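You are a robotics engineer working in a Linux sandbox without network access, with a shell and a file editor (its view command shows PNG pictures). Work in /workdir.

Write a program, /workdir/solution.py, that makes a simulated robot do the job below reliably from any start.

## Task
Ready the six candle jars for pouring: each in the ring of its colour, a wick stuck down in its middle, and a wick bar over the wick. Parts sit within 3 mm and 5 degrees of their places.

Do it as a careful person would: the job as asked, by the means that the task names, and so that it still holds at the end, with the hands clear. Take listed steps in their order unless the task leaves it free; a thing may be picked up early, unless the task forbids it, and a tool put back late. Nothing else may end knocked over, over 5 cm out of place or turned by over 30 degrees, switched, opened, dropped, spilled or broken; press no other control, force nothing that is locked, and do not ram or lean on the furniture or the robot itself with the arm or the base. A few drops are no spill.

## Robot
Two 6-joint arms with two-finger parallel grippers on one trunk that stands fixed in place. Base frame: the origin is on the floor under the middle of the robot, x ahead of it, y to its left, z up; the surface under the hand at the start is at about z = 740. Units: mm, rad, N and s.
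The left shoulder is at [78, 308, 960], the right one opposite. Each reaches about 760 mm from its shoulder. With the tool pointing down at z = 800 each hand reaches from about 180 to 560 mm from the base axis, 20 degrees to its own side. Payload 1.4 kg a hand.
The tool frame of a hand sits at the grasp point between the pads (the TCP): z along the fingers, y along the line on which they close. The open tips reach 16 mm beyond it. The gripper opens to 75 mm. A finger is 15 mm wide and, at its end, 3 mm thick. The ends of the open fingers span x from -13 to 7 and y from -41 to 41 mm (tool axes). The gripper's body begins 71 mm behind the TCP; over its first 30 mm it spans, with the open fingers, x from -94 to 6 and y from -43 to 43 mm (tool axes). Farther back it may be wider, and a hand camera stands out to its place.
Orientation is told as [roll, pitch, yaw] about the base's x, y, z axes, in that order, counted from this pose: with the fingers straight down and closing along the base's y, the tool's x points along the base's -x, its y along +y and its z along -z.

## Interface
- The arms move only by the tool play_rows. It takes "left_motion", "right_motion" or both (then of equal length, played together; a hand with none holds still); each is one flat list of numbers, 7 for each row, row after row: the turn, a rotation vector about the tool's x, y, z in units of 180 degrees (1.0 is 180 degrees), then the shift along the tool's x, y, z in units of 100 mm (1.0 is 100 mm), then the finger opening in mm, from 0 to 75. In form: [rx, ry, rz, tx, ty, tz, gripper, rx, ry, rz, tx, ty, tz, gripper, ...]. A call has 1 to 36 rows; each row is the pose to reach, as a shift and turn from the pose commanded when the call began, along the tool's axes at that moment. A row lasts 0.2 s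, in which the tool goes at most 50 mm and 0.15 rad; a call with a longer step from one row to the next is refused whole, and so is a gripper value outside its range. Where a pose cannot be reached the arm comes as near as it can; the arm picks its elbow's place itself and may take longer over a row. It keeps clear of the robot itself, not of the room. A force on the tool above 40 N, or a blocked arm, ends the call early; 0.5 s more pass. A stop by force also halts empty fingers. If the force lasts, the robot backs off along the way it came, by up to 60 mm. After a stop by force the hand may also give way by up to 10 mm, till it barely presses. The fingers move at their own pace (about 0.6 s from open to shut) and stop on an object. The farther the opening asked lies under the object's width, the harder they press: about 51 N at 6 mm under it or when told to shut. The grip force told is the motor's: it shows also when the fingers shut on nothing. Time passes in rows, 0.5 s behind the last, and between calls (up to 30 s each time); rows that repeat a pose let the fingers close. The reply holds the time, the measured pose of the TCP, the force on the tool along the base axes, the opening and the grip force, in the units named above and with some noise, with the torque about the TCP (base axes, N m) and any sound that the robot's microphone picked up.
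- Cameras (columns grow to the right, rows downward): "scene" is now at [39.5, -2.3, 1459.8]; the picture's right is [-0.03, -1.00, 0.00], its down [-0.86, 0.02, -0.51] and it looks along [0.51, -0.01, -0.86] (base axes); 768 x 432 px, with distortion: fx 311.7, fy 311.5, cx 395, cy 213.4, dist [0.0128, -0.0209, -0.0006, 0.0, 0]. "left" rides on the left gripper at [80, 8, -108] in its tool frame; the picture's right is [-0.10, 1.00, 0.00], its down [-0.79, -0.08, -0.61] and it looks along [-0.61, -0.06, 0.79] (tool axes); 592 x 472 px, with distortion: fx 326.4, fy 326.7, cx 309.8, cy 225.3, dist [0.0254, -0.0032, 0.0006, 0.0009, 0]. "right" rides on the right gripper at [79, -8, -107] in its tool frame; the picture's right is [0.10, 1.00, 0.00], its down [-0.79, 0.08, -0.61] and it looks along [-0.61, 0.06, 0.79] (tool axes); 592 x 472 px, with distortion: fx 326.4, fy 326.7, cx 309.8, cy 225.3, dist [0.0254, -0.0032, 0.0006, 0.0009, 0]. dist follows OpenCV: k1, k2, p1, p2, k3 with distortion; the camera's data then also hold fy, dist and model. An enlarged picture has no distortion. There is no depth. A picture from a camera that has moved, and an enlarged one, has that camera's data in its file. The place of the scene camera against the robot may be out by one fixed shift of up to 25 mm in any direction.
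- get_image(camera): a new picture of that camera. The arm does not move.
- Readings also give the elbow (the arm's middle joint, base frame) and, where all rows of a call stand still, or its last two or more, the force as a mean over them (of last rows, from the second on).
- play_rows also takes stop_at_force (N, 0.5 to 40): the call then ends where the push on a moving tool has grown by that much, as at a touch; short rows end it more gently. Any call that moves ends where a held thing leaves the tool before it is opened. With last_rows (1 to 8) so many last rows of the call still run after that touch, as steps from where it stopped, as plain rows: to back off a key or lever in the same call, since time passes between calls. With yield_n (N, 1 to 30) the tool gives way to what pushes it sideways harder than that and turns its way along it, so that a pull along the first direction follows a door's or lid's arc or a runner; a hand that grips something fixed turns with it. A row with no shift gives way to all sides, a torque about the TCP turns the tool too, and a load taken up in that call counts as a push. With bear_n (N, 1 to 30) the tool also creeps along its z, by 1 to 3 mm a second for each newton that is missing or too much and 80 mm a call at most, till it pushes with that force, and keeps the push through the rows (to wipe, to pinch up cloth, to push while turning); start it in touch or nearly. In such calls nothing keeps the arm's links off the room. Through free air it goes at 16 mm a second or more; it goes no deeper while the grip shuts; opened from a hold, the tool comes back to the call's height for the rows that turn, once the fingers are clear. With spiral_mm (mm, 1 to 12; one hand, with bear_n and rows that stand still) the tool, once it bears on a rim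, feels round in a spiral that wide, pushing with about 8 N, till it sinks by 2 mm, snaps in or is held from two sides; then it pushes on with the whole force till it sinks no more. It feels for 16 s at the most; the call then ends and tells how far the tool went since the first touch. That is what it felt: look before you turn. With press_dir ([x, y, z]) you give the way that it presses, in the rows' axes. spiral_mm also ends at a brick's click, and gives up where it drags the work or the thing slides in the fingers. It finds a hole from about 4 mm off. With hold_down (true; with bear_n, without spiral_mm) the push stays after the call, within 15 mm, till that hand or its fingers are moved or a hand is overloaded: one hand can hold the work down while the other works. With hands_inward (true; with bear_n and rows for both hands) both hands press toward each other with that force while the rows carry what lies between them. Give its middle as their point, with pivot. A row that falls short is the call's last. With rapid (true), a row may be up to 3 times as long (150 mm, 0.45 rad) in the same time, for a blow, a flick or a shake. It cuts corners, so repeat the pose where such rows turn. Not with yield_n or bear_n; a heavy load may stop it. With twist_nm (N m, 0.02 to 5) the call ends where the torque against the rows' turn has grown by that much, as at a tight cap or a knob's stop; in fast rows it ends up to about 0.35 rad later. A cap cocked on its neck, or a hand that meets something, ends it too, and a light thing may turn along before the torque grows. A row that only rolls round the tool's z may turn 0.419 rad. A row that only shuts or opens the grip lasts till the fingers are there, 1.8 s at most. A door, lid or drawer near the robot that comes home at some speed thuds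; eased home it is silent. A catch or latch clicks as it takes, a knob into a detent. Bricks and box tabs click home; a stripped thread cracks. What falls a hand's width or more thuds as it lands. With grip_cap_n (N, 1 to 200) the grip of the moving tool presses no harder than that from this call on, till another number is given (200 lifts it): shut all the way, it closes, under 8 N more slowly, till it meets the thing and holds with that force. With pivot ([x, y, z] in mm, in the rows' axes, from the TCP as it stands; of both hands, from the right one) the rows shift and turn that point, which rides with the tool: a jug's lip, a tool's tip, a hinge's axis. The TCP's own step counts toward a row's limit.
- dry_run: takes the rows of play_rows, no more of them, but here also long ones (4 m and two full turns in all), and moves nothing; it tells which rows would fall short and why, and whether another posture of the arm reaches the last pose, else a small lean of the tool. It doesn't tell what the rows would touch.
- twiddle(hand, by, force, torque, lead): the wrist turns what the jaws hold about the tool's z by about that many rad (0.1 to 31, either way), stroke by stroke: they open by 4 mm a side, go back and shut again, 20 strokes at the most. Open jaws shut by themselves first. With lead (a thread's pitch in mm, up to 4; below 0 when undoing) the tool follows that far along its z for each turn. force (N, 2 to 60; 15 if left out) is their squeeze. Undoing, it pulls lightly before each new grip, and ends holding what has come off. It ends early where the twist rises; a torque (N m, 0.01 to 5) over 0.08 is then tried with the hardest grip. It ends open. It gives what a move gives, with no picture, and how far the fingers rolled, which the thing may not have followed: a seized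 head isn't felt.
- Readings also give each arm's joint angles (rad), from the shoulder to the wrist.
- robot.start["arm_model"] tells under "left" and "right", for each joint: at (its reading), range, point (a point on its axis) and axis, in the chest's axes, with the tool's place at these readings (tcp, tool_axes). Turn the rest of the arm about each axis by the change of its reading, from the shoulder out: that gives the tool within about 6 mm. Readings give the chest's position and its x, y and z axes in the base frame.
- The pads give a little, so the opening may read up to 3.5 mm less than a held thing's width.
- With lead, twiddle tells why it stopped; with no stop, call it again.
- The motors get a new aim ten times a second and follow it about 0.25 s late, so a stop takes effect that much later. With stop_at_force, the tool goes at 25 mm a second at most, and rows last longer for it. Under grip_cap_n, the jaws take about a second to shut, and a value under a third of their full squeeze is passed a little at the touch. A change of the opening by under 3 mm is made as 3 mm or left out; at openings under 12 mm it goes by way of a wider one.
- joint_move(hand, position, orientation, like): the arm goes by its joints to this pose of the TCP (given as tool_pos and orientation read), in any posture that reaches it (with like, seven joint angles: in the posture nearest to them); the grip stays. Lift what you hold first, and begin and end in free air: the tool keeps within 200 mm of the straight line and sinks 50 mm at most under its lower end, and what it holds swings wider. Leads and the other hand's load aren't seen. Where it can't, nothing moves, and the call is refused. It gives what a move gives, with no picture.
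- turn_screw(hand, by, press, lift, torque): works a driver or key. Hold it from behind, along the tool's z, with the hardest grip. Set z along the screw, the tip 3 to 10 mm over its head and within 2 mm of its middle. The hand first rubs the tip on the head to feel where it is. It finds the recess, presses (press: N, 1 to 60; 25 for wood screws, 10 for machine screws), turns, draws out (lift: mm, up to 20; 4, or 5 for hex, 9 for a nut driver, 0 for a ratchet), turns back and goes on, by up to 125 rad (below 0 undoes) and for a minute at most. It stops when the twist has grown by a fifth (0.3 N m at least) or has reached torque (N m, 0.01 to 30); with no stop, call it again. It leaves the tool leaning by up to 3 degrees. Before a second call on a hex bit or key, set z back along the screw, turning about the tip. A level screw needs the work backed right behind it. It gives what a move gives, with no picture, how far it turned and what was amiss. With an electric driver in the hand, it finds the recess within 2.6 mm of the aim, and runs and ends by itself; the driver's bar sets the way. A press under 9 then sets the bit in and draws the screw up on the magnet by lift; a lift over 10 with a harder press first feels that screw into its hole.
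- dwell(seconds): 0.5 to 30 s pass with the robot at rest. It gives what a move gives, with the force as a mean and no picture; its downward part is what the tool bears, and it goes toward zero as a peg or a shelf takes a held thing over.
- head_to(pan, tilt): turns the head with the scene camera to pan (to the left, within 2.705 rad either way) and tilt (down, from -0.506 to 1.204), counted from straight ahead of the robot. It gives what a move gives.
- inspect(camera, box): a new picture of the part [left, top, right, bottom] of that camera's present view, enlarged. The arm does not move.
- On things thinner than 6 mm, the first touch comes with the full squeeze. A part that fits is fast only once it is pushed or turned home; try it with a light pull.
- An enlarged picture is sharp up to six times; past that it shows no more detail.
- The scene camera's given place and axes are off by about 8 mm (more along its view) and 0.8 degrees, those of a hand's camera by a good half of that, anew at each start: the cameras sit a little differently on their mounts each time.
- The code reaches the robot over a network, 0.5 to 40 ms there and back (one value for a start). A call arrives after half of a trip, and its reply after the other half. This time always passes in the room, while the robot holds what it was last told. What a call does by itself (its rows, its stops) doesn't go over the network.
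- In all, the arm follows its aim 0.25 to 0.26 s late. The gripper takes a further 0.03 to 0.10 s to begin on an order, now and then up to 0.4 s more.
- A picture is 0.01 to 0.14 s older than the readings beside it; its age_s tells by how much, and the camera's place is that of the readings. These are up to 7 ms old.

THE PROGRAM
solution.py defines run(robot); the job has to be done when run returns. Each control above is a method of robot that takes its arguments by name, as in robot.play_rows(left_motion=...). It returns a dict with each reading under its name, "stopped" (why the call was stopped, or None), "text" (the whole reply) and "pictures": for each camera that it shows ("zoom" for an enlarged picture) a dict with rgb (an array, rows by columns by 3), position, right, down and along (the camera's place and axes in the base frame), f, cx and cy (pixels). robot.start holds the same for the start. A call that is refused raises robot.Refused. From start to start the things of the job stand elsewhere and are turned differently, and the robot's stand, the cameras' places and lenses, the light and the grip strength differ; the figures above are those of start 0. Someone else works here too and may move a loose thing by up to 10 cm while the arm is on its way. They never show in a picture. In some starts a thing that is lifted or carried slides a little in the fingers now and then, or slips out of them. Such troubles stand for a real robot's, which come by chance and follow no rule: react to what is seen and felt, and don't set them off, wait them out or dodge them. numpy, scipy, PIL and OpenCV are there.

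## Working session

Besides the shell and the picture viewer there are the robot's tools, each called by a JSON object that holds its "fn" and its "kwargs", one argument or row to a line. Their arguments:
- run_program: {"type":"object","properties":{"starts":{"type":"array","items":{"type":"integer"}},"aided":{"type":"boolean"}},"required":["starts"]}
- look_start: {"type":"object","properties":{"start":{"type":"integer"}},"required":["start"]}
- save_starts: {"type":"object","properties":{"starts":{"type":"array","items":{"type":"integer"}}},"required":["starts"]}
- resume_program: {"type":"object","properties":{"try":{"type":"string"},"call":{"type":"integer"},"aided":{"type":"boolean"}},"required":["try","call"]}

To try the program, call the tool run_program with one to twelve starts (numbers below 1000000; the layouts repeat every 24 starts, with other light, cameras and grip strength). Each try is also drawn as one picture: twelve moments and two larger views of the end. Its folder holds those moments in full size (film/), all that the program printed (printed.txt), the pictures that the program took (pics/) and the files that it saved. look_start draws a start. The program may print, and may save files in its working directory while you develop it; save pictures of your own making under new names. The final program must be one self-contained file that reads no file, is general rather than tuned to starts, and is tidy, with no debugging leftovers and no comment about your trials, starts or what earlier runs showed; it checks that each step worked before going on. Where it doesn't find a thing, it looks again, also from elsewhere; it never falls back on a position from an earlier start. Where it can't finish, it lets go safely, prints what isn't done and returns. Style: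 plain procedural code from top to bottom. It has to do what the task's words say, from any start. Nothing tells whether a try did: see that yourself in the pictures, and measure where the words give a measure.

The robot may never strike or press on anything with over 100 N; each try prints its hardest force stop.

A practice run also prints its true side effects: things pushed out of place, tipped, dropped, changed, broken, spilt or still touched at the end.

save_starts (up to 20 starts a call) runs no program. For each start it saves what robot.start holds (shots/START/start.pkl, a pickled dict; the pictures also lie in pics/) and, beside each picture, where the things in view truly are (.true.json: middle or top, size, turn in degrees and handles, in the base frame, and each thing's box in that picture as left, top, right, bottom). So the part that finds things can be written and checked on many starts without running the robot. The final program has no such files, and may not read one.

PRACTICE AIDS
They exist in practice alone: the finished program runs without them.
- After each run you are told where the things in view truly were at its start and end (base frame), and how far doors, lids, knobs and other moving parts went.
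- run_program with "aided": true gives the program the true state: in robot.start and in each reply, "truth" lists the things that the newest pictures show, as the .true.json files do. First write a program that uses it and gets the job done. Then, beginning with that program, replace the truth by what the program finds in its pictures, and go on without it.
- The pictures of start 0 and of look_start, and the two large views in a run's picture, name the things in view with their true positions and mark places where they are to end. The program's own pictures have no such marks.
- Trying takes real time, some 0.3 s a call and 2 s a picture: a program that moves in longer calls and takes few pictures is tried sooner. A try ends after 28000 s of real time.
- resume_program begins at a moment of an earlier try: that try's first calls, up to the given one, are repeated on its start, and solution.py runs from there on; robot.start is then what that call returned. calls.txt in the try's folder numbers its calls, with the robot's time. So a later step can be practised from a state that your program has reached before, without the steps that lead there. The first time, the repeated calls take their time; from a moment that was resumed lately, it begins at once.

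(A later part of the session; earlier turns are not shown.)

View /workdir/v/a.png

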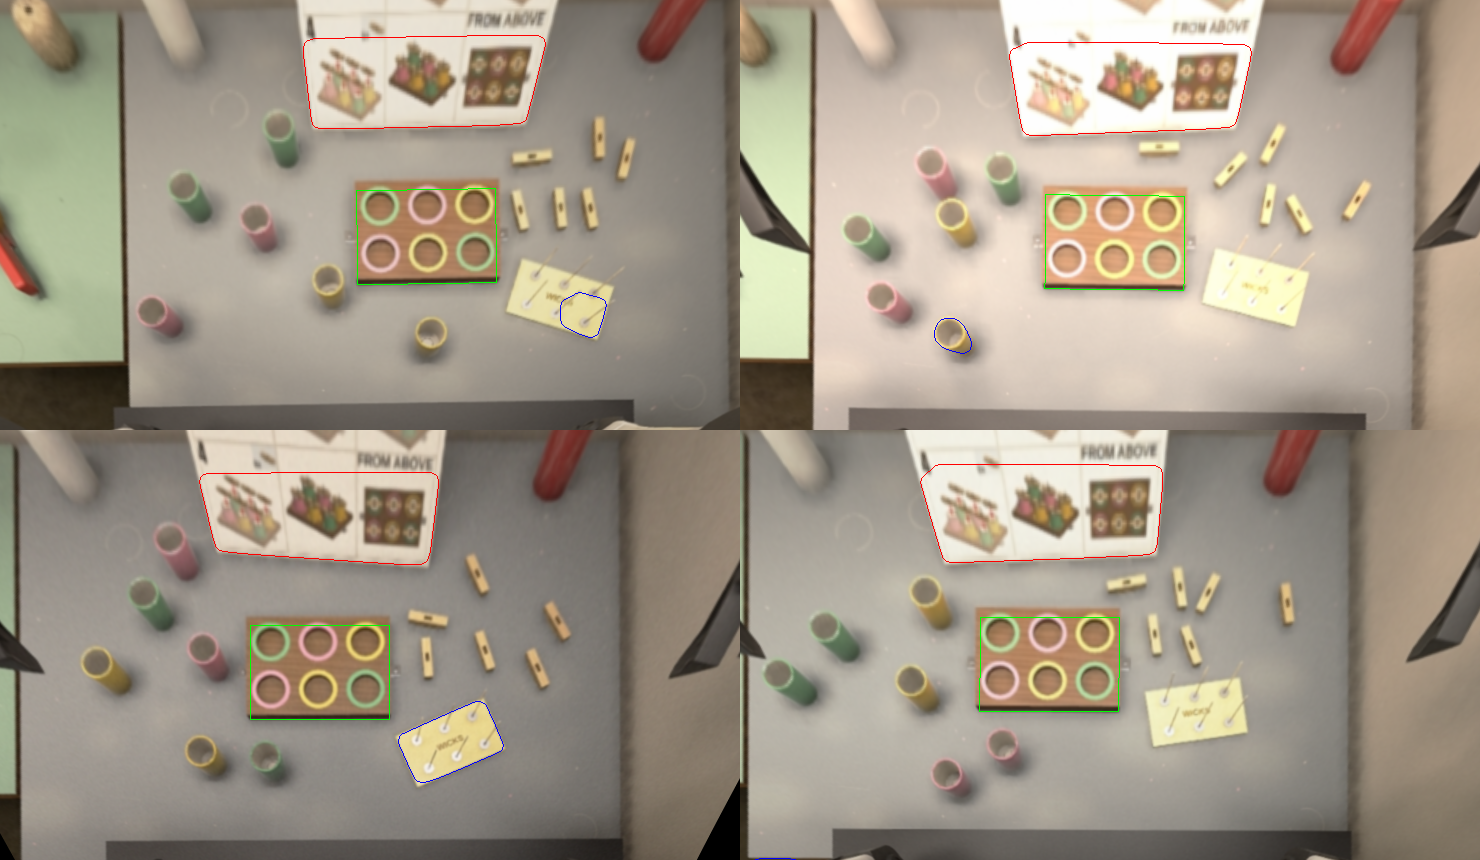

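```bash
cd /workdir && ls && wc -l src/* && cat build.py dev.py
```

```text
an1.py
an2.py
an3.py
base.py
build.py
dev.py
exp1.py
exp2.py
exp3.py
exp4.py
exp5.py
exp6.py
kin.py
mont.py
pics
runs
shots
solution.py
src
start0
t0.py
t1.py
t10.py
t2.py
t3.py
t4.py
t5.py
t6.py
t7.py
t8.py
t9.py
tools.py
v
  158 src/a_geom.py
  125 src/b_shapes.py
  165 src/c_vision.py
  249 src/d_arm.py
  211 src/e_scene.py
  908 total
import sys,glob,re
src=''.join(open(f).read() for f in sorted(glob.glob('/workdir/src/[a-z]_*.py')))
extra=sys.argv[1] if len(sys.argv)>1 else None
if extra=='final':
    src=''.join(l for l in src.splitlines(True) if not l.rstrip().endswith('# DEV')).rstrip()+'\n'
else:
    src+='\nLOG=[]\nimport pickle,time\nnp.set_printoptions(precision=2,suppress=True,linewidth=190)\n'+open('/workdir/'+(extra or 'devrun.py')).read()
open('/workdir/solution.py','w').write(src); compile(src,'solution.py','exec'); print(len(src.splitlines()),'lines')
import glob,json,pickle,time,sys,os
def source(): return ''.join(open(f).read() for f in sorted(glob.glob('/workdir/src/[a-z]_*.py')))
exec(compile(source(),'sol','exec'))
np.set_printoptions(precision=2,suppress=True,linewidth=190)
def loadpic(path):
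    p=json.load(open(path+'.json')); p['rgb']=cv2.imread(path+'.png')[:,:,::-1].copy(); return p
def draw(view,items,scale=2,crop=None,raw=None):
    im=(view.rgb if raw is None else raw).clip(0,255).astype(np.uint8)[:,:,::-1].copy()
    im[view.masked>0]=im[view.masked>0]//2+np.uint8([60,0,0])
    im=cv2.resize(im,None,fx=scale,fy=scale,interpolation=cv2.INTER_CUBIC); allp=[]
    for it in items:
        kind,T=it[:2]; hid=view.masked if len(it)<3 or it[2] is None else view.masked|it[2]
        l,t=visible_outline(view,kind,T,hid)
        if not len(l): continue
        px,n=image_outline(view,apply(T,l),t@T[:3,:3].T); o=edge_offsets(view,px,n,1.5); allp.append(px)
        for p,k in zip((px+.5)*scale-.5,o): cv2.circle(im,tuple(int(v*16) for v in p),20,(0,255,0) if abs(k)<1 else (0,0,255),-1,cv2.LINE_AA,4)
    if crop and allp:
        a=np.vstack(allp); lo=np.maximum(0,(a.min(0)-crop)*scale).astype(int); hi=((a.max(0)+crop)*scale).astype(int); im=im[lo[1]:hi[1],lo[0]:hi[0]]
    return im
def sheet(ims,out,cols,w,h=None):
    h=h or int(w*.8); cells=[]
    for im in ims:
        lab=None
        if isinstance(im,tuple): im,lab=im
        s=min(w/im.shape[1],h/im.shape[0]); m=cv2.resize(im,None,fx=s,fy=s,interpolation=cv2.INTER_AREA)[:h,:w]
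        c=np.zeros((h,w,3),np.uint8); c[:m.shape[0],:m.shape[1]]=m
        if lab: cv2.putText(c,lab,(3,14),0,.5,(0,0,0),3); cv2.putText(c,lab,(3,14),0,.5,(0,255,255),1)
        cells.append(c)
    while len(cells)%cols: cells.append(np.zeros((h,w,3),np.uint8))
    cv2.imwrite(out,np.vstack([np.hstack(cells[i:i+cols]) for i in range(0,len(cells),cols)]))
LOG=[]
def truth(start):
    T={}
    for k in (start%24,start%24+24):
        for f in glob.glob(f'/workdir/shots/{k}/pics/*.true.json'):
            for t in json.load(open(f))['things']: T[(t['name'],tuple(t['centre']))]=t
    return list(T.values())
```

```bash
cd /workdir && cat src/a_geom.py src/b_shapes.py
```

```text
"""Ready six candle jars: jars into their rings, wicks into the jars, bars over the wicks.

Units are mm, rad and N. A pose is a 4 x 4 matrix. The world is the robot's base frame, tied to
the ring board: both arms and the scene camera are calibrated against its rings.
"""
from functools import lru_cache
from types import SimpleNamespace

import cv2
import numpy as np
from scipy.optimize import least_squares
from scipy.spatial import ConvexHull
from scipy.spatial.transform import Rotation

# ---------------------------------------------------------------- geometry

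DEG = np.pi / 180
EX, EY, EZ = np.eye(3)


def rx(a):
    c, s = np.cos(a), np.sin(a)
    return np.array([[1, 0, 0], [0, c, -s], [0, s, c]])


def ry(a):
    c, s = np.cos(a), np.sin(a)
    return np.array([[c, 0, s], [0, 1, 0], [-s, 0, c]])


def rz(a):
    c, s = np.cos(a), np.sin(a)
    return np.array([[c, -s, 0], [s, c, 0], [0, 0, 1]])


def rot(vector):
    return cv2.Rodrigues(np.asarray(vector, float))[0]


def rotvec(R):
    return Rotation.from_matrix(R).as_rotvec()


def pose(p=(0, 0, 0), R=np.eye(3)):
    T = np.eye(4)
    T[:3, :3], T[:3, 3] = R, p
    return T


def inv(T):
    return pose(-T[:3, :3].T @ T[:3, 3], T[:3, :3].T)


def apply(T, points):
    return np.asarray(points) @ T[:3, :3].T + T[:3, 3]


def nudged(T, step):
    """T shifted by step[:3] and turned about its own origin by step[3:], both in outer axes."""
    return pose(T[:3, 3] + step[:3], rot(step[3:]) @ T[:3, :3])


def shifted(T, shift):
    return pose(T[:3, 3] + shift, T[:3, :3])


def step_to(A, B):
    """The step for which nudged(A, step) is B."""
    return np.r_[B[:3, 3] - A[:3, 3], rotvec(B[:3, :3] @ A[:3, :3].T)]


def unit(v):
    return v / (np.linalg.norm(v, axis=-1, keepdims=True) + 1e-12)


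def wrap(angle, period=2 * np.pi):
    return (angle + period / 2) % period - period / 2


def heading(v):
    return np.arctan2(v[1], v[0])


def lean(T):
    """Angle between a thing's own z and the vertical."""
    return np.arccos(np.clip(T[2, 2], -1, 1))


# ---------------------------------------------------------------- the arm's kinematics
# Joints: yaw, shoulder, elbow, wrist pitch, wrist swing, roll. With all at 0 the tool points down.

SIDE = {"left": 1, "right": -1}
DOWN = np.diag([-1.0, 1.0, -1.0])
UPPER_ARM, FOREARM, WRIST = 264.0, np.array([245.0, 0, 60]), 74.0
TO_TCP = np.array([-44, 0, -166.3])
STRAIGHT = -np.arctan2(FOREARM[0], FOREARM[2])
Q_MIN = np.array([-2.5, -1.5, STRAIGHT + 0.12, -3.05, -1.48, -2.01])
Q_MAX = np.array([2.5, 2.0, 1.42, -0.07, 1.48, 2.01])


def shoulder(hand):
    return np.array([60.0, 300.0 * SIDE[hand], 960.0])


def chain(hand, q):
    """The tool's pose, and a point on and the direction of each joint's axis."""
    R0 = rz(q[0])
    R1 = R0 @ ry(q[1])
    R2 = R1 @ ry(q[2])
    R3 = R2 @ ry(q[3])
    R4 = R3 @ rx(q[4])
    R5 = R4 @ rz(q[5])
    points = np.cumsum([shoulder(hand), 20 * R0[:, 0], UPPER_ARM * R1[:, 2], R2 @ FOREARM,
                        -WRIST * R3[:, 2], np.zeros(3)], axis=0)
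    axes = np.array([EZ, R0[:, 1], R0[:, 1], R0[:, 1], R3[:, 0], R4[:, 2]])
    return pose(points[5] + R5 @ TO_TCP, R5 @ DOWN), points, axes


def forward(hand, q):
    return chain(hand, q)[0]


def inverse(hand, T):
    """Joint angles for a tool pose; out of reach, the elbow comes out straight."""
    R = T[:3, :3] @ DOWN
    w = T[:3, 3] - R @ TO_TCP - shoulder(hand)
    yaw = heading(w)
    M = rz(-yaw) @ R
    pitch = np.arctan2(M[0, 2], M[2, 2])
    r = np.hypot(w[0], w[1]) - 20 + WRIST * np.sin(pitch)
    z = w[2] + WRIST * np.cos(pitch)
    fore = np.linalg.norm(FOREARM)
    bend = np.arccos(np.clip((r * r + z * z - UPPER_ARM ** 2 - fore ** 2) / (2 * UPPER_ARM * fore), -1, 1))
    lift = np.arctan2(r, z) - np.arctan2(fore * np.sin(bend), UPPER_ARM + fore * np.cos(bend))
    elbow = bend + STRAIGHT
    return np.array([yaw, lift, elbow, pitch - lift - elbow, -np.arcsin(np.clip(M[1, 2], -1, 1)),
                     np.arctan2(M[1, 0], M[1, 1])])


def within_limits(q, margin=0.0):
    return bool(np.all(q > Q_MIN + margin) and np.all(q < Q_MAX - margin))


def tool_axes(yaw, tilt, roll=0.0):
    """Fingers tilted from straight down toward the heading yaw, the camera on the low side."""
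    return rz(yaw) @ rx(roll) @ ry(-tilt) @ DOWN


def gravity_torque(hand, q):
    """What the arm's own weight loads each joint with, in N m."""
    T, points, axes = chain(hand, q)
    centres = np.vstack([(points[1:4] + points[2:5]) / 2, points[4], apply(T, [-40, 0, -100])])
    mass = np.array([1.47, 0.98, 0.47, 0.4, 0.6])
    carried = np.arange(1, 6) >= np.arange(6)[:, None]
    lever = ((centres - points[:, None]) * (mass * carried)[..., None]).sum(1)
    return -9.81e-3 * (axes[:, 0] * lever[:, 1] - axes[:, 1] * lever[:, 0])


# ---------------------------------------------------------------- shapes
# A part's origin is the middle of its underside, the board's the middle of its top.

TABLE = 740.0
BOARD_SIZE, BOARD_TOP = np.array([190.0, 280.0]), 760.0
RINGS = np.array([[x, y, 0] for x in (46.0, -46.0) for y in (92.0, 0.0, -92.0)])
RING_OUTER, POCKET_RADIUS, POCKET_DEPTH = 37.0, 29.0, 10.0
JAR_RADIUS, JAR_BORE, JAR_HEIGHT, JAR_FLOOR = 28.0, 25.0, 60.0, 4.0
TAB_RADIUS, TAB_HEIGHT, WICK_RADIUS, WICK_HEIGHT = 10.0, 1.5, 1.4, 88.0
BAR_HALF, BAR_HEIGHT, BOSS_HALF, BOSS_HEIGHT = np.array([38.0, 8.5]), 14.0, np.array([22.0, 8.5]), 4.0
SLOT_HALF = np.array([8.0, 3.5])
CARD_TOP = 745.0
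JAR_WAIST, JAR_FOOT = 27.2, 26.0


def circle(radius, z, count):
    a = (np.arange(count) + 0.5) * 2 * np.pi / count
    return np.c_[radius * np.cos(a), radius * np.sin(a), np.full(count, z)]


def prism(radius, low, high, count=16):
    return np.vstack([circle(radius, low, count), circle(radius, high, count)])


def block(half, low, high):
    return np.array([[x * half[0], y * half[1], z] for x in (-1, 1) for y in (-1, 1) for z in (low, high)])


# The corners of each shape's convex pieces.
PIECES = {
    "jar": [prism(JAR_RADIUS, 0, JAR_HEIGHT, 24)],
    "wick": [prism(TAB_RADIUS, 0, TAB_HEIGHT, 12), prism(WICK_RADIUS, 0, WICK_HEIGHT, 4)],
    "bar": [block(BAR_HALF, BOSS_HEIGHT, BAR_HEIGHT), block(BOSS_HALF, 0, BOSS_HEIGHT)],
    "board": [block(BOARD_SIZE / 2, TABLE - BOARD_TOP, 0)],
}


def hand_pieces(hand, width):
    """Both fingers, the gripper's body, its motor, the camera's stalk and the camera, in tool axes."""
    profile = [(6, 16, 2.5), (-3, 15, 2.5), (6, 0, 5), (-18, 0, 5), (6, -64, 26), (-60, -44, 12), (-80, -64, 12)]
    fingers = [np.array([[x, side * (width / 2 + t), z] for x, z, thick in profile for t in (0, thick)])
               for side in (-1, 1)]
    y = 8 * SIDE[hand]
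    camera = np.array([[x, y + t, z] for x, z in ((100, -124), (86, -106), (66, -120), (84, -138)) for t in (-14, 14)])
    return fingers + [block((50, 43), -95, -58) + [-44, 0, 0], prism(30, -190, -93, 8) + [-44, 0, 0],
                      block((45, 10), -132, -116) + [30, y, 0], camera]


def skin(pieces, spacing):
    """Points all over the faces of convex pieces."""
    points = []
    for corners in pieces:
        for a, b, c in corners[ConvexHull(corners).simplices]:
            count = int(max(np.linalg.norm([b - a, c - a, c - b], axis=1)) / spacing) + 1
            i, j = np.triu_indices(count + 1)
            points.append(a + np.outer(count - j, b - a) / count + np.outer(i, c - a) / count)
    points = np.vstack(list(pieces) + points)
    return points[np.unique(np.round(points / spacing), axis=0, return_index=True)[1]]


@lru_cache(None)
def part_skin(kind, spacing):
    points = skin(PIECES[kind], spacing)
    opening = (np.hypot(points[:, 0], points[:, 1]) < JAR_BORE) & (points[:, 2] > JAR_FLOOR)
    return points[~opening] if kind == "jar" else points


@lru_cache(None)
def hand_skin(hand, width):
    """Points on the fingers, and on the rest of the hand."""
    pieces = hand_pieces(hand, width)
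    return skin(pieces[:2], 4.0), skin(pieces[2:], 6.0)


def round_edge(radius, z, up, outward, eye, count):
    """Points and tangents of the circle between a flat face (up: +-1) and a round one (outward: +-1)."""
    points, radial = circle(radius, z, count), circle(1, 0, count)
    view = unit(eye - points)
    seen = (up * view[:, 2] > 0.03) | ((outward > 0) & ((radial * view).sum(1) > 0.1))
    return points[seen], np.cross(EZ, radial)[seen]


def straight_edge(a, b, spacing=3.0):
    count = max(3, int(np.linalg.norm(b - a) / spacing))
    return a + np.outer((np.arange(count) + 1) / (count + 1), b - a), np.tile(unit(b - a), (count, 1))


def flanks(radius, low, high, eye):
    """The two lines along which a cylinder stands out against its background."""
    spread = np.arccos(min(1.0, radius / np.hypot(eye[0], eye[1])))
    feet = [radius * rz(heading(eye) + side * spread)[:, 0] for side in (-1, 1)]
    return [straight_edge(foot + low * EZ, foot + high * EZ) for foot in feet]


def block_edges(half, low, high, eye, top_only=False):
    corners = block(half, low, high)
    facing = [[eye[k] < corners[0, k] - 3, eye[k] > corners[7, k] + 3] for k in range(3)]
    edges = []
    for i in range(8):
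        bits = (i >> 2, i >> 1 & 1, i & 1)
        for k in range(3):
            if not bits[k] and any(facing[m][bits[m]] for m in range(3) if m != k):
                if not top_only or (bits[2] and facing[2][1]):
                    edges.append(straight_edge(corners[i], corners[i + (4 >> k)], min(3.0, half[0] / 3)))
    return edges


def outline(kind, eye):
    """Points and tangents of the edges that a shape shows to an eye, all in the shape's own axes."""
    if kind == "jar":
        edges = [round_edge(JAR_RADIUS, JAR_HEIGHT, 1, 1, eye, 48), round_edge(JAR_BORE, JAR_HEIGHT, 1, -1, eye, 48),
                 round_edge(JAR_FOOT, 0, -1, 1, eye, 36)] + flanks(JAR_WAIST, 0, JAR_HEIGHT, eye)
    elif kind == "wick":
        edges = [round_edge(TAB_RADIUS, TAB_HEIGHT / 2, np.sign(eye[2]), 1, eye, 32)]
        edges += flanks(WICK_RADIUS, 10, WICK_HEIGHT, eye)
    elif kind == "bar":
        edges = block_edges(BAR_HALF, BOSS_HEIGHT, BAR_HEIGHT, eye) + block_edges(SLOT_HALF, 0, BAR_HEIGHT, eye, True)
    elif kind == "ring":
        edges = [round_edge(RING_OUTER, 0, 1, -1, eye, 48), round_edge(POCKET_RADIUS, 0, 1, -1, eye, 48)]
    else:
        rings = [(middle, outline("ring", eye - middle)) for middle in RINGS]
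        edges = [(points[::2] + middle, tangents[::2]) for middle, (points, tangents) in rings]
    return np.vstack([e[0] for e in edges]), np.vstack([e[1] for e in edges])
```

```bash
cd /workdir && cat src/c_vision.py
```

```text
# ---------------------------------------------------------------- pictures and edge fitting

def make_view(picture):
    """A picture with its camera, and its edges as double-angle vectors of at most unit length."""
    axes = Rotation.from_matrix(np.array([picture[k] for k in ("right", "down", "along")], float).T).as_matrix()
    rgb = cv2.GaussianBlur(np.asarray(picture["rgb"], np.float32), (0, 0), 0.7)
    gx, gy = (cv2.Scharr(rgb, -1, dx, 1 - dx) / 32 for dx in (1, 0))
    edges = np.dstack([(gx * gx - gy * gy).sum(2), 2 * (gx * gy).sum(2)])
    power = np.hypot(edges[..., 0], edges[..., 1])
    noise = 6 * np.median(power) + 4
    edges /= (cv2.dilate(power, np.ones((3, 3))) + noise)[..., None]
    return SimpleNamespace(
        given=pose(picture["position"], axes), camera=pose(picture["position"], axes), rgb=rgb, edges=edges,
        noise=np.sqrt(noise), masked=np.zeros(power.shape, np.uint8), dist=picture.get("dist"),
        focal=np.array([picture["f"], picture.get("fy") or picture["f"]]), middle=np.array([picture["cx"], picture["cy"]]))


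def project(view, points):
    v = (points - view.camera[:3, 3]) @ view.camera[:3, :3]
    n = v[..., :2] / np.maximum(v[..., 2:], 5.0)
    if view.dist is not None:
        k1, k2, p1, p2 = view.dist[:4]
        x, y = np.clip(n[..., 0], -1.5, 1.5), np.clip(n[..., 1], -1.5, 1.5)
        r2 = x * x + y * y
        n = n * (1 + k1 * r2 + k2 * r2 * r2)[..., None] + np.stack(
            [2 * p1 * x * y + p2 * (r2 + 2 * x * x), p1 * (r2 + 2 * y * y) + 2 * p2 * x * y], -1)
    return n * view.focal + view.middle


def sample(image, pixels):
    """The image at an array of pixel positions; zero outside it."""
    grid = np.asarray(pixels, np.float32)
    values = cv2.remap(image, grid.reshape(-1, grid.shape[-2], 2), None, cv2.INTER_LINEAR)
    return values.reshape(grid.shape[:-1] + image.shape[2:])


def cover(view, pieces, margin=3):
    """Mask of the picture's pixels that these convex pieces cover."""
    mask = np.zeros(view.masked.shape, np.uint8)
    for corners in pieces:
        if ((corners - view.camera[:3, 3]) @ view.camera[:3, 2]).min() > 10:
            hull = cv2.convexHull(np.clip(project(view, corners), -4000, 4000).astype(np.int32))
            cv2.fillConvexPoly(mask, hull, 1)
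    return cv2.dilate(mask, np.ones((2 * margin + 1,) * 2, np.uint8))


def visible_outline(view, kind, T, hidden):
    """The outline in the shape's own axes, without what is off the picture or hidden."""
    points, tangents = outline(kind, apply(inv(T), view.camera[:3, 3]))
    if len(points) == 0:
        return points, tangents
    free = cv2.copyMakeBorder(1 - hidden[4:-4, 4:-4], 4, 4, 4, 4, cv2.BORDER_CONSTANT).astype(np.float32)
    seen = sample(free, project(view, apply(T, points))) > 0.5
    return points[seen], tangents[seen]


def image_outline(view, points, tangents):
    """Pixels and unit normals of an outline."""
    pixels = project(view, points)
    along = unit(project(view, points + 0.3 * tangents) - pixels)
    return pixels, along[..., ::-1] * [1, -1]


def shift_rates(view, points, normals, T, spread):
    """How many pixels each edge point moves across its edge for each column of spread."""
    pixels = project(view, points)
    moves = spread[:3].T[:, None] + np.cross(spread[3:].T[:, None], points - T[:3, 3])
    return (((project(view, points + 1e-3 * moves) - pixels) * normals).sum(-1) * 1e3).T


def search(view, kind, T, spread, hidden):
    """Coarse to fine, the w for which the outline at nudged(T, spread @ w) lies best on edges."""
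    rng, size = np.random.default_rng(0), spread.shape[1]
    local, local_tangents = visible_outline(view, kind, T, np.zeros_like(hidden))
    if len(local) < 12:
        return np.zeros(size)
    keep = rng.permutation(len(local))[:140]
    arms, tangents = local[keep] @ T[:3, :3].T, local_tangents[keep] @ T[:3, :3].T
    rates = shift_rates(view, arms + T[:3, 3], image_outline(view, arms + T[:3, 3], tangents)[1], T, spread)
    metric = rates.T @ rates / len(rates)
    reach = np.sqrt(np.clip(np.linalg.eigvalsh(metric), 0, None))
    blur = 1.0
    while np.prod(np.maximum(1, 2.5 * reach / blur)) > 1500:
        blur *= 1.3
    edges = view.edges * (1 - hidden[..., None])
    w = np.vstack([np.zeros(size), rng.uniform(-2.2, 2.2, (1500, size))])
    while True:
        steps = w @ spread.T
        turns = Rotation.from_rotvec(steps[:, 3:]).as_matrix().transpose(0, 2, 1)
        pixels, n = image_outline(view, arms @ turns + (T[:3, 3] + steps[:, :3])[:, None], tangents @ turns)
        found = sample(cv2.GaussianBlur(edges, (0, 0), blur) * max(1.0, blur / 1.2), pixels)
        score = (found[..., 0] * (n[..., 0] ** 2 - n[..., 1] ** 2) + found[..., 1] * 2 * n[..., 0] * n[..., 1]).mean(1)
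        w = w[np.argsort(0.004 * (w * w).sum(1) - score)[:25]]
        if blur < 0.8:
            return w[0]
        jitter = np.linalg.cholesky(np.linalg.inv(4 * np.eye(size) + metric / blur ** 2))
        w = np.vstack([w, np.repeat(w, 24, axis=0) + rng.normal(0, 0.8, (600, size)) @ jitter.T])
        blur *= 0.65


def edge_offsets(view, pixels, normals, reach):
    """How far along each normal the nearest clear edge lies, in pixels; NaN where there is none."""
    s = np.arange(-reach - 1, reach + 1.01, 0.25)
    line = pixels[:, None] + normals[:, None] * s[:, None]
    colours = sample(view.rgb, line)
    slope = np.linalg.norm(colours[:, 4:] - colours[:, :-4], axis=2)
    s, found = s[2:-2], sample(view.edges, line)[:, 2:-2]
    double = np.c_[normals[:, 0] ** 2 - normals[:, 1] ** 2, 2 * normals[:, 0] * normals[:, 1]]
    aligned = (found * double[:, None]).sum(2) > 0.3
    peak = aligned[:, 2:-2] & (slope[:, 2:-2] >= np.max([slope[:, k:k + len(s) - 4] for k in range(5)], axis=0))
    merit = np.where(peak, np.sqrt(slope[:, 2:-2]) / (1 + (s[2:-2] / reach) ** 2), 0)
    best, rows = merit.argmax(1) + 2, np.arange(len(pixels))
    weight = np.clip(slope - 0.7 * slope[rows, best][:, None], 0, None) * (np.abs(s - s[best][:, None]) < 1.1) + 1e-9
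    return np.where(merit.max(1) > 0, (weight * s).sum(1) / weight.sum(1), np.nan)


def fit(view, kind, T, spread, hidden=None):
    """Fits a shape to the picture's edges, near T.

    The columns of spread are the steps by which it may be off. The result has the pose, the number
    of edge points in view, the share of them that lie on an edge, and the fit's information matrix.
    """
    hidden = view.masked if hidden is None else view.masked | hidden
    w = search(view, kind, T, spread, hidden)
    for reach in (3.0, 2.0, 1.5, 1.5, 1.5):
        at = nudged(T, spread @ w)
        local, tangents = visible_outline(view, kind, at, hidden)
        if len(local) < 12:
            return SimpleNamespace(pose=T, count=0, support=0.0, information=np.zeros((6, 6)))
        points = apply(at, local)
        pixels, normals = image_outline(view, points, tangents @ at[:3, :3].T)
        offsets = np.nan_to_num(edge_offsets(view, pixels, normals, reach), nan=99.0)
        weight = (offsets < 9) / (1 + (offsets / (0.4 * reach)) ** 2)
        rates = shift_rates(view, points, normals, at, np.eye(6))
        information = rates.T @ (rates * weight[:, None])
        pull = spread.T @ rates.T @ (weight * offsets) - w
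        w = w + np.linalg.solve(spread.T @ information @ spread + np.eye(len(w)), pull)
    return SimpleNamespace(pose=nudged(T, spread @ w), count=len(local), support=np.mean(np.abs(offsets) < 1.0),
                           information=information)


def leeway(shift, turn=0.0, axes=np.eye(3)):
    """A spread for fit: how far a pose may be off along and about three axes."""
    sizes = np.r_[np.broadcast_to(shift, 3), np.broadcast_to(turn, 3)]
    return (np.kron(np.eye(2), axes) * sizes)[:, sizes > 0]


def scan(view, kind, R, places, blur):
    """How well the outline of a shape, turned by R, lies on the picture's edges at each of many places."""
    T = pose(places.mean(0), R)
    local, tangents = outline(kind, apply(inv(T), view.camera[:3, 3]))
    skip = max(1, len(local) // 70)
    local, tangents = local[::skip], tangents[::skip]
    n = image_outline(view, apply(T, local), tangents @ R.T)[1]
    double = np.c_[n[:, 0] ** 2 - n[:, 1] ** 2, 2 * n[:, 0] * n[:, 1]].astype(np.float32)
    edges = cv2.GaussianBlur(view.edges, (0, 0), blur) * max(1.0, blur / 1.2)
    return np.concatenate([(sample(edges, project(view, part[:, None] + local @ R.T)) * double).sum(2).mean(1)
                           for part in np.array_split(places, len(places) // 4000 + 1)])


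def grid(low, high, spacing, z):
    x, y = np.meshgrid(np.arange(low[0], high[0], spacing), np.arange(low[1], high[1], spacing))
    return np.c_[x.ravel(), y.ravel(), np.full(x.size, z)]
```

```bash
cd /workdir && cat src/d_arm.py
```

```text
# ---------------------------------------------------------------- the arms
# An arm's calibration holds, in this order: shift and turn of its base, five joint offsets,
# four joints' sag for each N m, shift and turn of its camera.

USUAL_CALIBRATION = np.r_[np.zeros(4), -0.8 * DEG, np.zeros(6), 0.4e-3, 1.0e-3, 6e-3, 23e-3, np.zeros(6)]
CALIBRATION_SCATTER = np.r_[25, 25, 8, 0.5 * DEG, 0.7 * DEG, [1.2 * DEG] * 3, [3 * DEG] * 3,
                            0.4e-3, 0.7e-3, 4e-3, 10e-3, 4, 4, 8, [0.35 * DEG] * 3]
YAW_PLAY = 0.15 * DEG
FRICTION = np.array([4, 14, 9, 6, 7, 6]) * 1e-3  # how far a sliding joint trails its command
JITTER = np.array([3, 4, 5, 3.5, 2.3, 2.5]) * 1e-3  # how far from its mark a joint comes to rest
USUAL_BIAS = np.array([0, 1, -4, 1, 0, 0]) * 1e-3  # command less reading at which a joint bears no friction
STIFFNESS = np.array([80, 80, 80, 10, 10, 10.0])  # N m / rad
OPEN = 75.0


class Trouble(Exception):
    """A step did not work out; the scene has to be looked at anew."""


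def make_arm(robot, hand):
    arm = SimpleNamespace(robot=robot, hand=hand, calibration=USUAL_CALIBRATION.copy(), sightings=[], slack=0.0,
                          q=None, command=None, grip=OPEN, bias=None, hold=None)
    take_readings(arm, robot.start)
    return arm


def take_readings(arm, reply):
    """The joint angles are told coarsely; the finely told place of the tool sharpens them."""
    a, side = reply[arm.hand + "_joint angles"], SIDE[arm.hand]
    q = np.array([-side * a[0], a[1], a[3] - np.pi / 2, a[4] - np.pi / 2, side * (a[5] - np.pi / 2), side * a[6]])
    T, origins, axes = chain(arm.hand, q)
    q += np.linalg.pinv(np.cross(axes, T[:3, 3] - origins).T) @ (reply[arm.hand + "_tool_pos"] - T[:3, 3])
    if arm.q is not None:
        arm.slack = np.clip(arm.slack + q[0] - arm.q[0], -YAW_PLAY, YAW_PLAY)
    arm.q, arm.width, arm.force = q, reply[arm.hand + "_width"], np.array(reply[arm.hand + "_wrist_force"])


def joint_errors(hand, q, calibration, slack):
    return np.r_[-slack, calibration[6:11]] + np.r_[0, calibration[11:15], 0] * gravity_torque(hand, q)


def base_error(hand, calibration):
    return nudged(pose(shoulder(hand)), calibration[:6]) @ pose(-shoulder(hand))


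def true_pose(hand, q, calibration, slack):
    return base_error(hand, calibration) @ forward(hand, q + joint_errors(hand, q, calibration, slack))


def tool_pose(arm, q=None):
    """Where the tool truly is at these readings, or now."""
    return true_pose(arm.hand, arm.q if q is None else q, arm.calibration, arm.slack)


def joints_for(arm, T):
    """The readings at which the tool truly is at T."""
    q = inverse(arm.hand, inv(base_error(arm.hand, arm.calibration)) @ T)
    return q - joint_errors(arm.hand, q, arm.calibration, arm.slack) if q[2] > STRAIGHT else np.r_[q[:2], -np.pi, q[3:]]


def synchronise(arm):
    """Rows count from the last command; this makes that command known by going to where the arm is."""
    arm.command, arm.bias = np.clip(arm.q, Q_MIN + [0, 0, 0.1, 0, 0, 0], Q_MAX), USUAL_BIAS.copy()
    T = forward(arm.hand, arm.command)
    angles = Rotation.from_matrix(T[:3, :3] @ DOWN).as_euler("xyz")
    take_readings(arm, arm.robot.joint_move(hand=arm.hand, position=T[:3, 3].tolist(), orientation=angles.tolist()))


def play(arm, commands, **options):
    """Plays joint commands, one for each row."""
    for first in range(0, len(commands), 36):
        start, rows = inv(forward(arm.hand, arm.command)), []
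        for q in commands[first:first + 36]:
            arm.command = np.clip(q, Q_MIN - 0.02, Q_MAX + 0.02)
            T = start @ forward(arm.hand, arm.command)
            rows += [*(rotvec(T[:3, :3]) / np.pi), *(T[:3, 3] / 100), arm.grip]
        reply = arm.robot.play_rows(**{arm.hand + "_motion": [float(v) for v in rows]}, **options)
        take_readings(arm, reply)
        LOG.append(("play", arm.hand, reply["time_s"], arm.command.copy(), arm.q.copy(), arm.force, arm.width, reply["stopped"], {k:v for k,v in reply.items() if k!="pictures"}))  # DEV
        if reply["stopped"]:
            synchronise(arm)
            raise Trouble("the arm was stopped: %s" % reply["stopped"])


def eased(hand, path, pace):
    """Rows along a joint path that start and end softly; pace is the share of the top speed."""
    path = np.array(path)
    fine = np.vstack([np.linspace(a, b, 6, endpoint=False) for a, b in zip(path, path[1:])] + [path[-1:]])
    poses = [forward(hand, q) for q in fine]
    steps = np.array([step_to(a, b) for a, b in zip(poses, poses[1:])])
    cost = np.maximum(np.linalg.norm(steps[:, :3], axis=1) / 46, np.linalg.norm(steps[:, 3:], axis=1) / 0.138)
    along = np.r_[0, np.cumsum(cost + 1e-9)]
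    count = int(np.ceil(along[-1] / pace + min(2, 3 * along[-1])))
    speed = np.minimum(1, np.minimum(np.arange(count) + 1, count - np.arange(count)) / 3)
    marks = np.cumsum(speed) / speed.sum() * along[-1]
    return list(np.array([np.interp(marks, along, fine[:, j]) for j in range(6)]).T)


def follow(arm, legs, pace=1.0, free=True):
    """Moves along joint paths. Moving joints are led by their friction, the others are left at ease."""
    rows, command, last, way = [], arm.command, arm.q, np.zeros(6)
    for leg in legs:
        path = [command]
        for q in leg:
            moves = np.abs(q - last) > 1.5e-3
            way, last = np.where(moves, np.sign(q - last), way), np.where(moves, q, last)
            command = q + arm.bias + way * FRICTION
            path.append(command)
        rows += eased(arm.hand, path, pace)
    play(arm, rows)
    if free:
        arm.bias += np.abs(way) * np.clip(0.35 * (last - arm.q), -4e-3, 4e-3)


def straight(arm, A, B):
    """Joint path along the straight line between two tool poses."""
    step = step_to(A, B)
    count = int(max(np.linalg.norm(step[:3]) / 15, np.linalg.norm(step[3:]) / 0.15)) + 1
    return [joints_for(arm, nudged(A, step * (k + 1) / count)) for k in range(count)]


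def set_grip(arm, width, **options):
    arm.grip = float(width)
    play(arm, [arm.command] * 2, **options)


def point_rates(arm, point):
    """How a point that rides with the tool moves for each joint's turn, one column a joint."""
    T, origins, axes = chain(arm.hand, arm.q + joint_errors(arm.hand, arm.q, arm.calibration, arm.slack))
    return base_error(arm.hand, arm.calibration)[:3, :3] @ np.cross(axes, apply(T, point) - origins).T


def trim(arm, point, goal, gauge, joints=(1, 3, 4), tries=8, free=True):
    """Moves as few joints as need be till each entry of gauge @ (goal - point) is within 1.

    The joints stick and slip, so each try ends a little off by chance; the first good one is kept.
    """
    for attempt in range(tries + 1):
        error = gauge @ (goal - apply(tool_pose(arm), point))
        if np.abs(error).max() < 1 + 0.06 * attempt or attempt == tries:
            return np.abs(error).max()
        options = []
        for subset in range(1, 2 ** len(joints)):
            used = [j for k, j in enumerate(joints) if subset >> k & 1]
            rates = gauge @ point_rates(arm, point)[:, used]
            change = np.linalg.solve(rates.T @ rates + 200 * np.eye(len(used)), rates.T @ error)
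            miss = np.sum((rates @ change - error) ** 2) + np.sum((rates * JITTER[used]) ** 2) / 2
            options.append((miss + 200 * change @ change, used, change))
        _, used, change = min(options, key=lambda option: option[0])
        q = arm.q.copy()
        q[used] += np.sign(change) * np.clip(np.abs(change), 3e-3, 0.08)
        follow(arm, [[q]], 0.4, free)


def aim(arm, point, goal, tolerance, free=True):
    """Sets the wrist so that the point will meet its goal when the arm sinks by its shoulder alone."""
    arc = point_rates(arm, point)[:, 1]
    return trim(arm, point, goal, np.c_[np.eye(2), -arc[:2] / arc[2]] / tolerance, (3, 4), free=free)


def sink(arm, point, z, free=False):
    """Lowers a point to a height by the shoulder alone, the steadiest way that the arm can move."""
    q = arm.q.copy()
    q[1] += (z - apply(tool_pose(arm), point)[2]) / point_rates(arm, point)[2, 1]
    if q[1] > arm.q[1] + 2e-3:
        follow(arm, [[q]], 0.2, free)


def glide(arm, point, goal, free=False):
    """A short straight move of a point, by shoulder and wrist."""
    q, joints = arm.q.copy(), [1, 3, 4]
    q[joints] += np.linalg.solve(point_rates(arm, point)[:, joints], goal - apply(tool_pose(arm), point))
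    follow(arm, [[q]], 0.2, free)


def park(arm):
    q = np.array([0.25 * SIDE[arm.hand], -0.38, 0.0, -0.15, 0, 0])
    if np.abs(arm.q - q).max() > 0.1:
        follow(arm, [[q]])


def camera_pose(arm, sighting, calibration):
    mount = sighting.mount @ nudged(pose(), calibration[15:])
    return true_pose(arm.hand, sighting.q, calibration, sighting.slack) @ mount


def look(arm):
    """A view from the hand's camera, with the hand itself masked."""
    picture = arm.robot.get_image(camera=arm.hand)["pictures"][arm.hand]
    view = make_view(picture)
    view.sighting = SimpleNamespace(q=arm.q, slack=arm.slack, mount=inv(forward(arm.hand, arm.q)) @ view.given)
    view.camera, view.tool = camera_pose(arm, view.sighting, arm.calibration), tool_pose(arm)
    view.masked = cover(view, [apply(view.tool, piece) for piece in hand_pieces(arm.hand, arm.width)[:3]])
    LOG.append(("look", arm.hand, picture, vars(view.sighting).copy(), view.camera, view.tool, arm.width))  # DEV
    return view


def calibrate(arm, board):
    """Fits the arm's calibration to all its sightings of the board."""
    def misfit(x):
        calibration = USUAL_CALIBRATION + x * CALIBRATION_SCATTER
        seen = [s.weight @ step_to(board, camera_pose(arm, s, calibration) @ s.board) for s in arm.sightings]
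        return np.concatenate(seen + [x])

    result = least_squares(misfit, (arm.calibration - USUAL_CALIBRATION) / CALIBRATION_SCATTER, max_nfev=6)
    arm.calibration = USUAL_CALIBRATION + result.x * CALIBRATION_SCATTER
    return result.fun[:6 * len(arm.sightings)].reshape(-1, 6)


def swivel(view, T, shift, turn):
    """The leeway of a thing in a view whose camera may be shifted and turned."""
    spread = leeway(shift, turn)
    spread[:3, 3:] = np.cross(spread[3:, 3:].T, T[:3, 3] - view.camera[:3, 3]).T
    return spread


def board_viewpoints(arm, board, count):
    """Joint angles, as unlike each other as can be, from which the hand's camera sees the board."""
    rng, found = np.random.default_rng(1), []
    for _ in range(1200):
        aim = apply(board, rng.uniform(-1, 1, 3) * [25, 60, 0])
        yaw = heading(aim - shoulder(arm.hand)) + rng.uniform(-85, 85) * DEG
        R = tool_axes(yaw, rng.uniform(0, 45) * DEG, rng.uniform(-12, 12) * DEG)
        T = pose(aim - R @ ([80, 0, -107] + rng.uniform(220, 340) * unit(np.array([-0.3, 0, 1]))), R)
        q = joints_for(arm, T)
        if within_limits(q, 0.12) and 900 < T[2, 3] and T[0, 3] < 600:
            found.append(q)
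    found = np.array(found)
    scaled = (found - found.mean(0)) / found.std(0)
    chosen = [np.argmin((scaled ** 2).sum(1))]
    while len(chosen) < count:
        chosen.append(np.argmax(np.linalg.norm(scaled[:, None] - scaled[chosen], axis=2).min(1)))
    return sorted(found[chosen], key=lambda q: q[5])


def calibrate_arm(arm, board):
    for q in board_viewpoints(arm, board, 10):
        follow(arm, [[q]])
        view = look(arm)
        seen = fit(view, "board", board, swivel(view, board, 8.0, (3 if len(arm.sightings) < 2 else 1.5) * DEG))
        if seen.count > 130 and seen.support > 0.75:
            scatter = np.linalg.inv(seen.information) + np.diag([0.3] * 3 + [0.05 * DEG] * 3) ** 2
            view.sighting.board = inv(view.camera) @ seen.pose
            view.sighting.weight = np.linalg.inv(np.linalg.cholesky(scatter))
            arm.sightings.append(view.sighting)
            calibrate(arm, board)
    park(arm)
```

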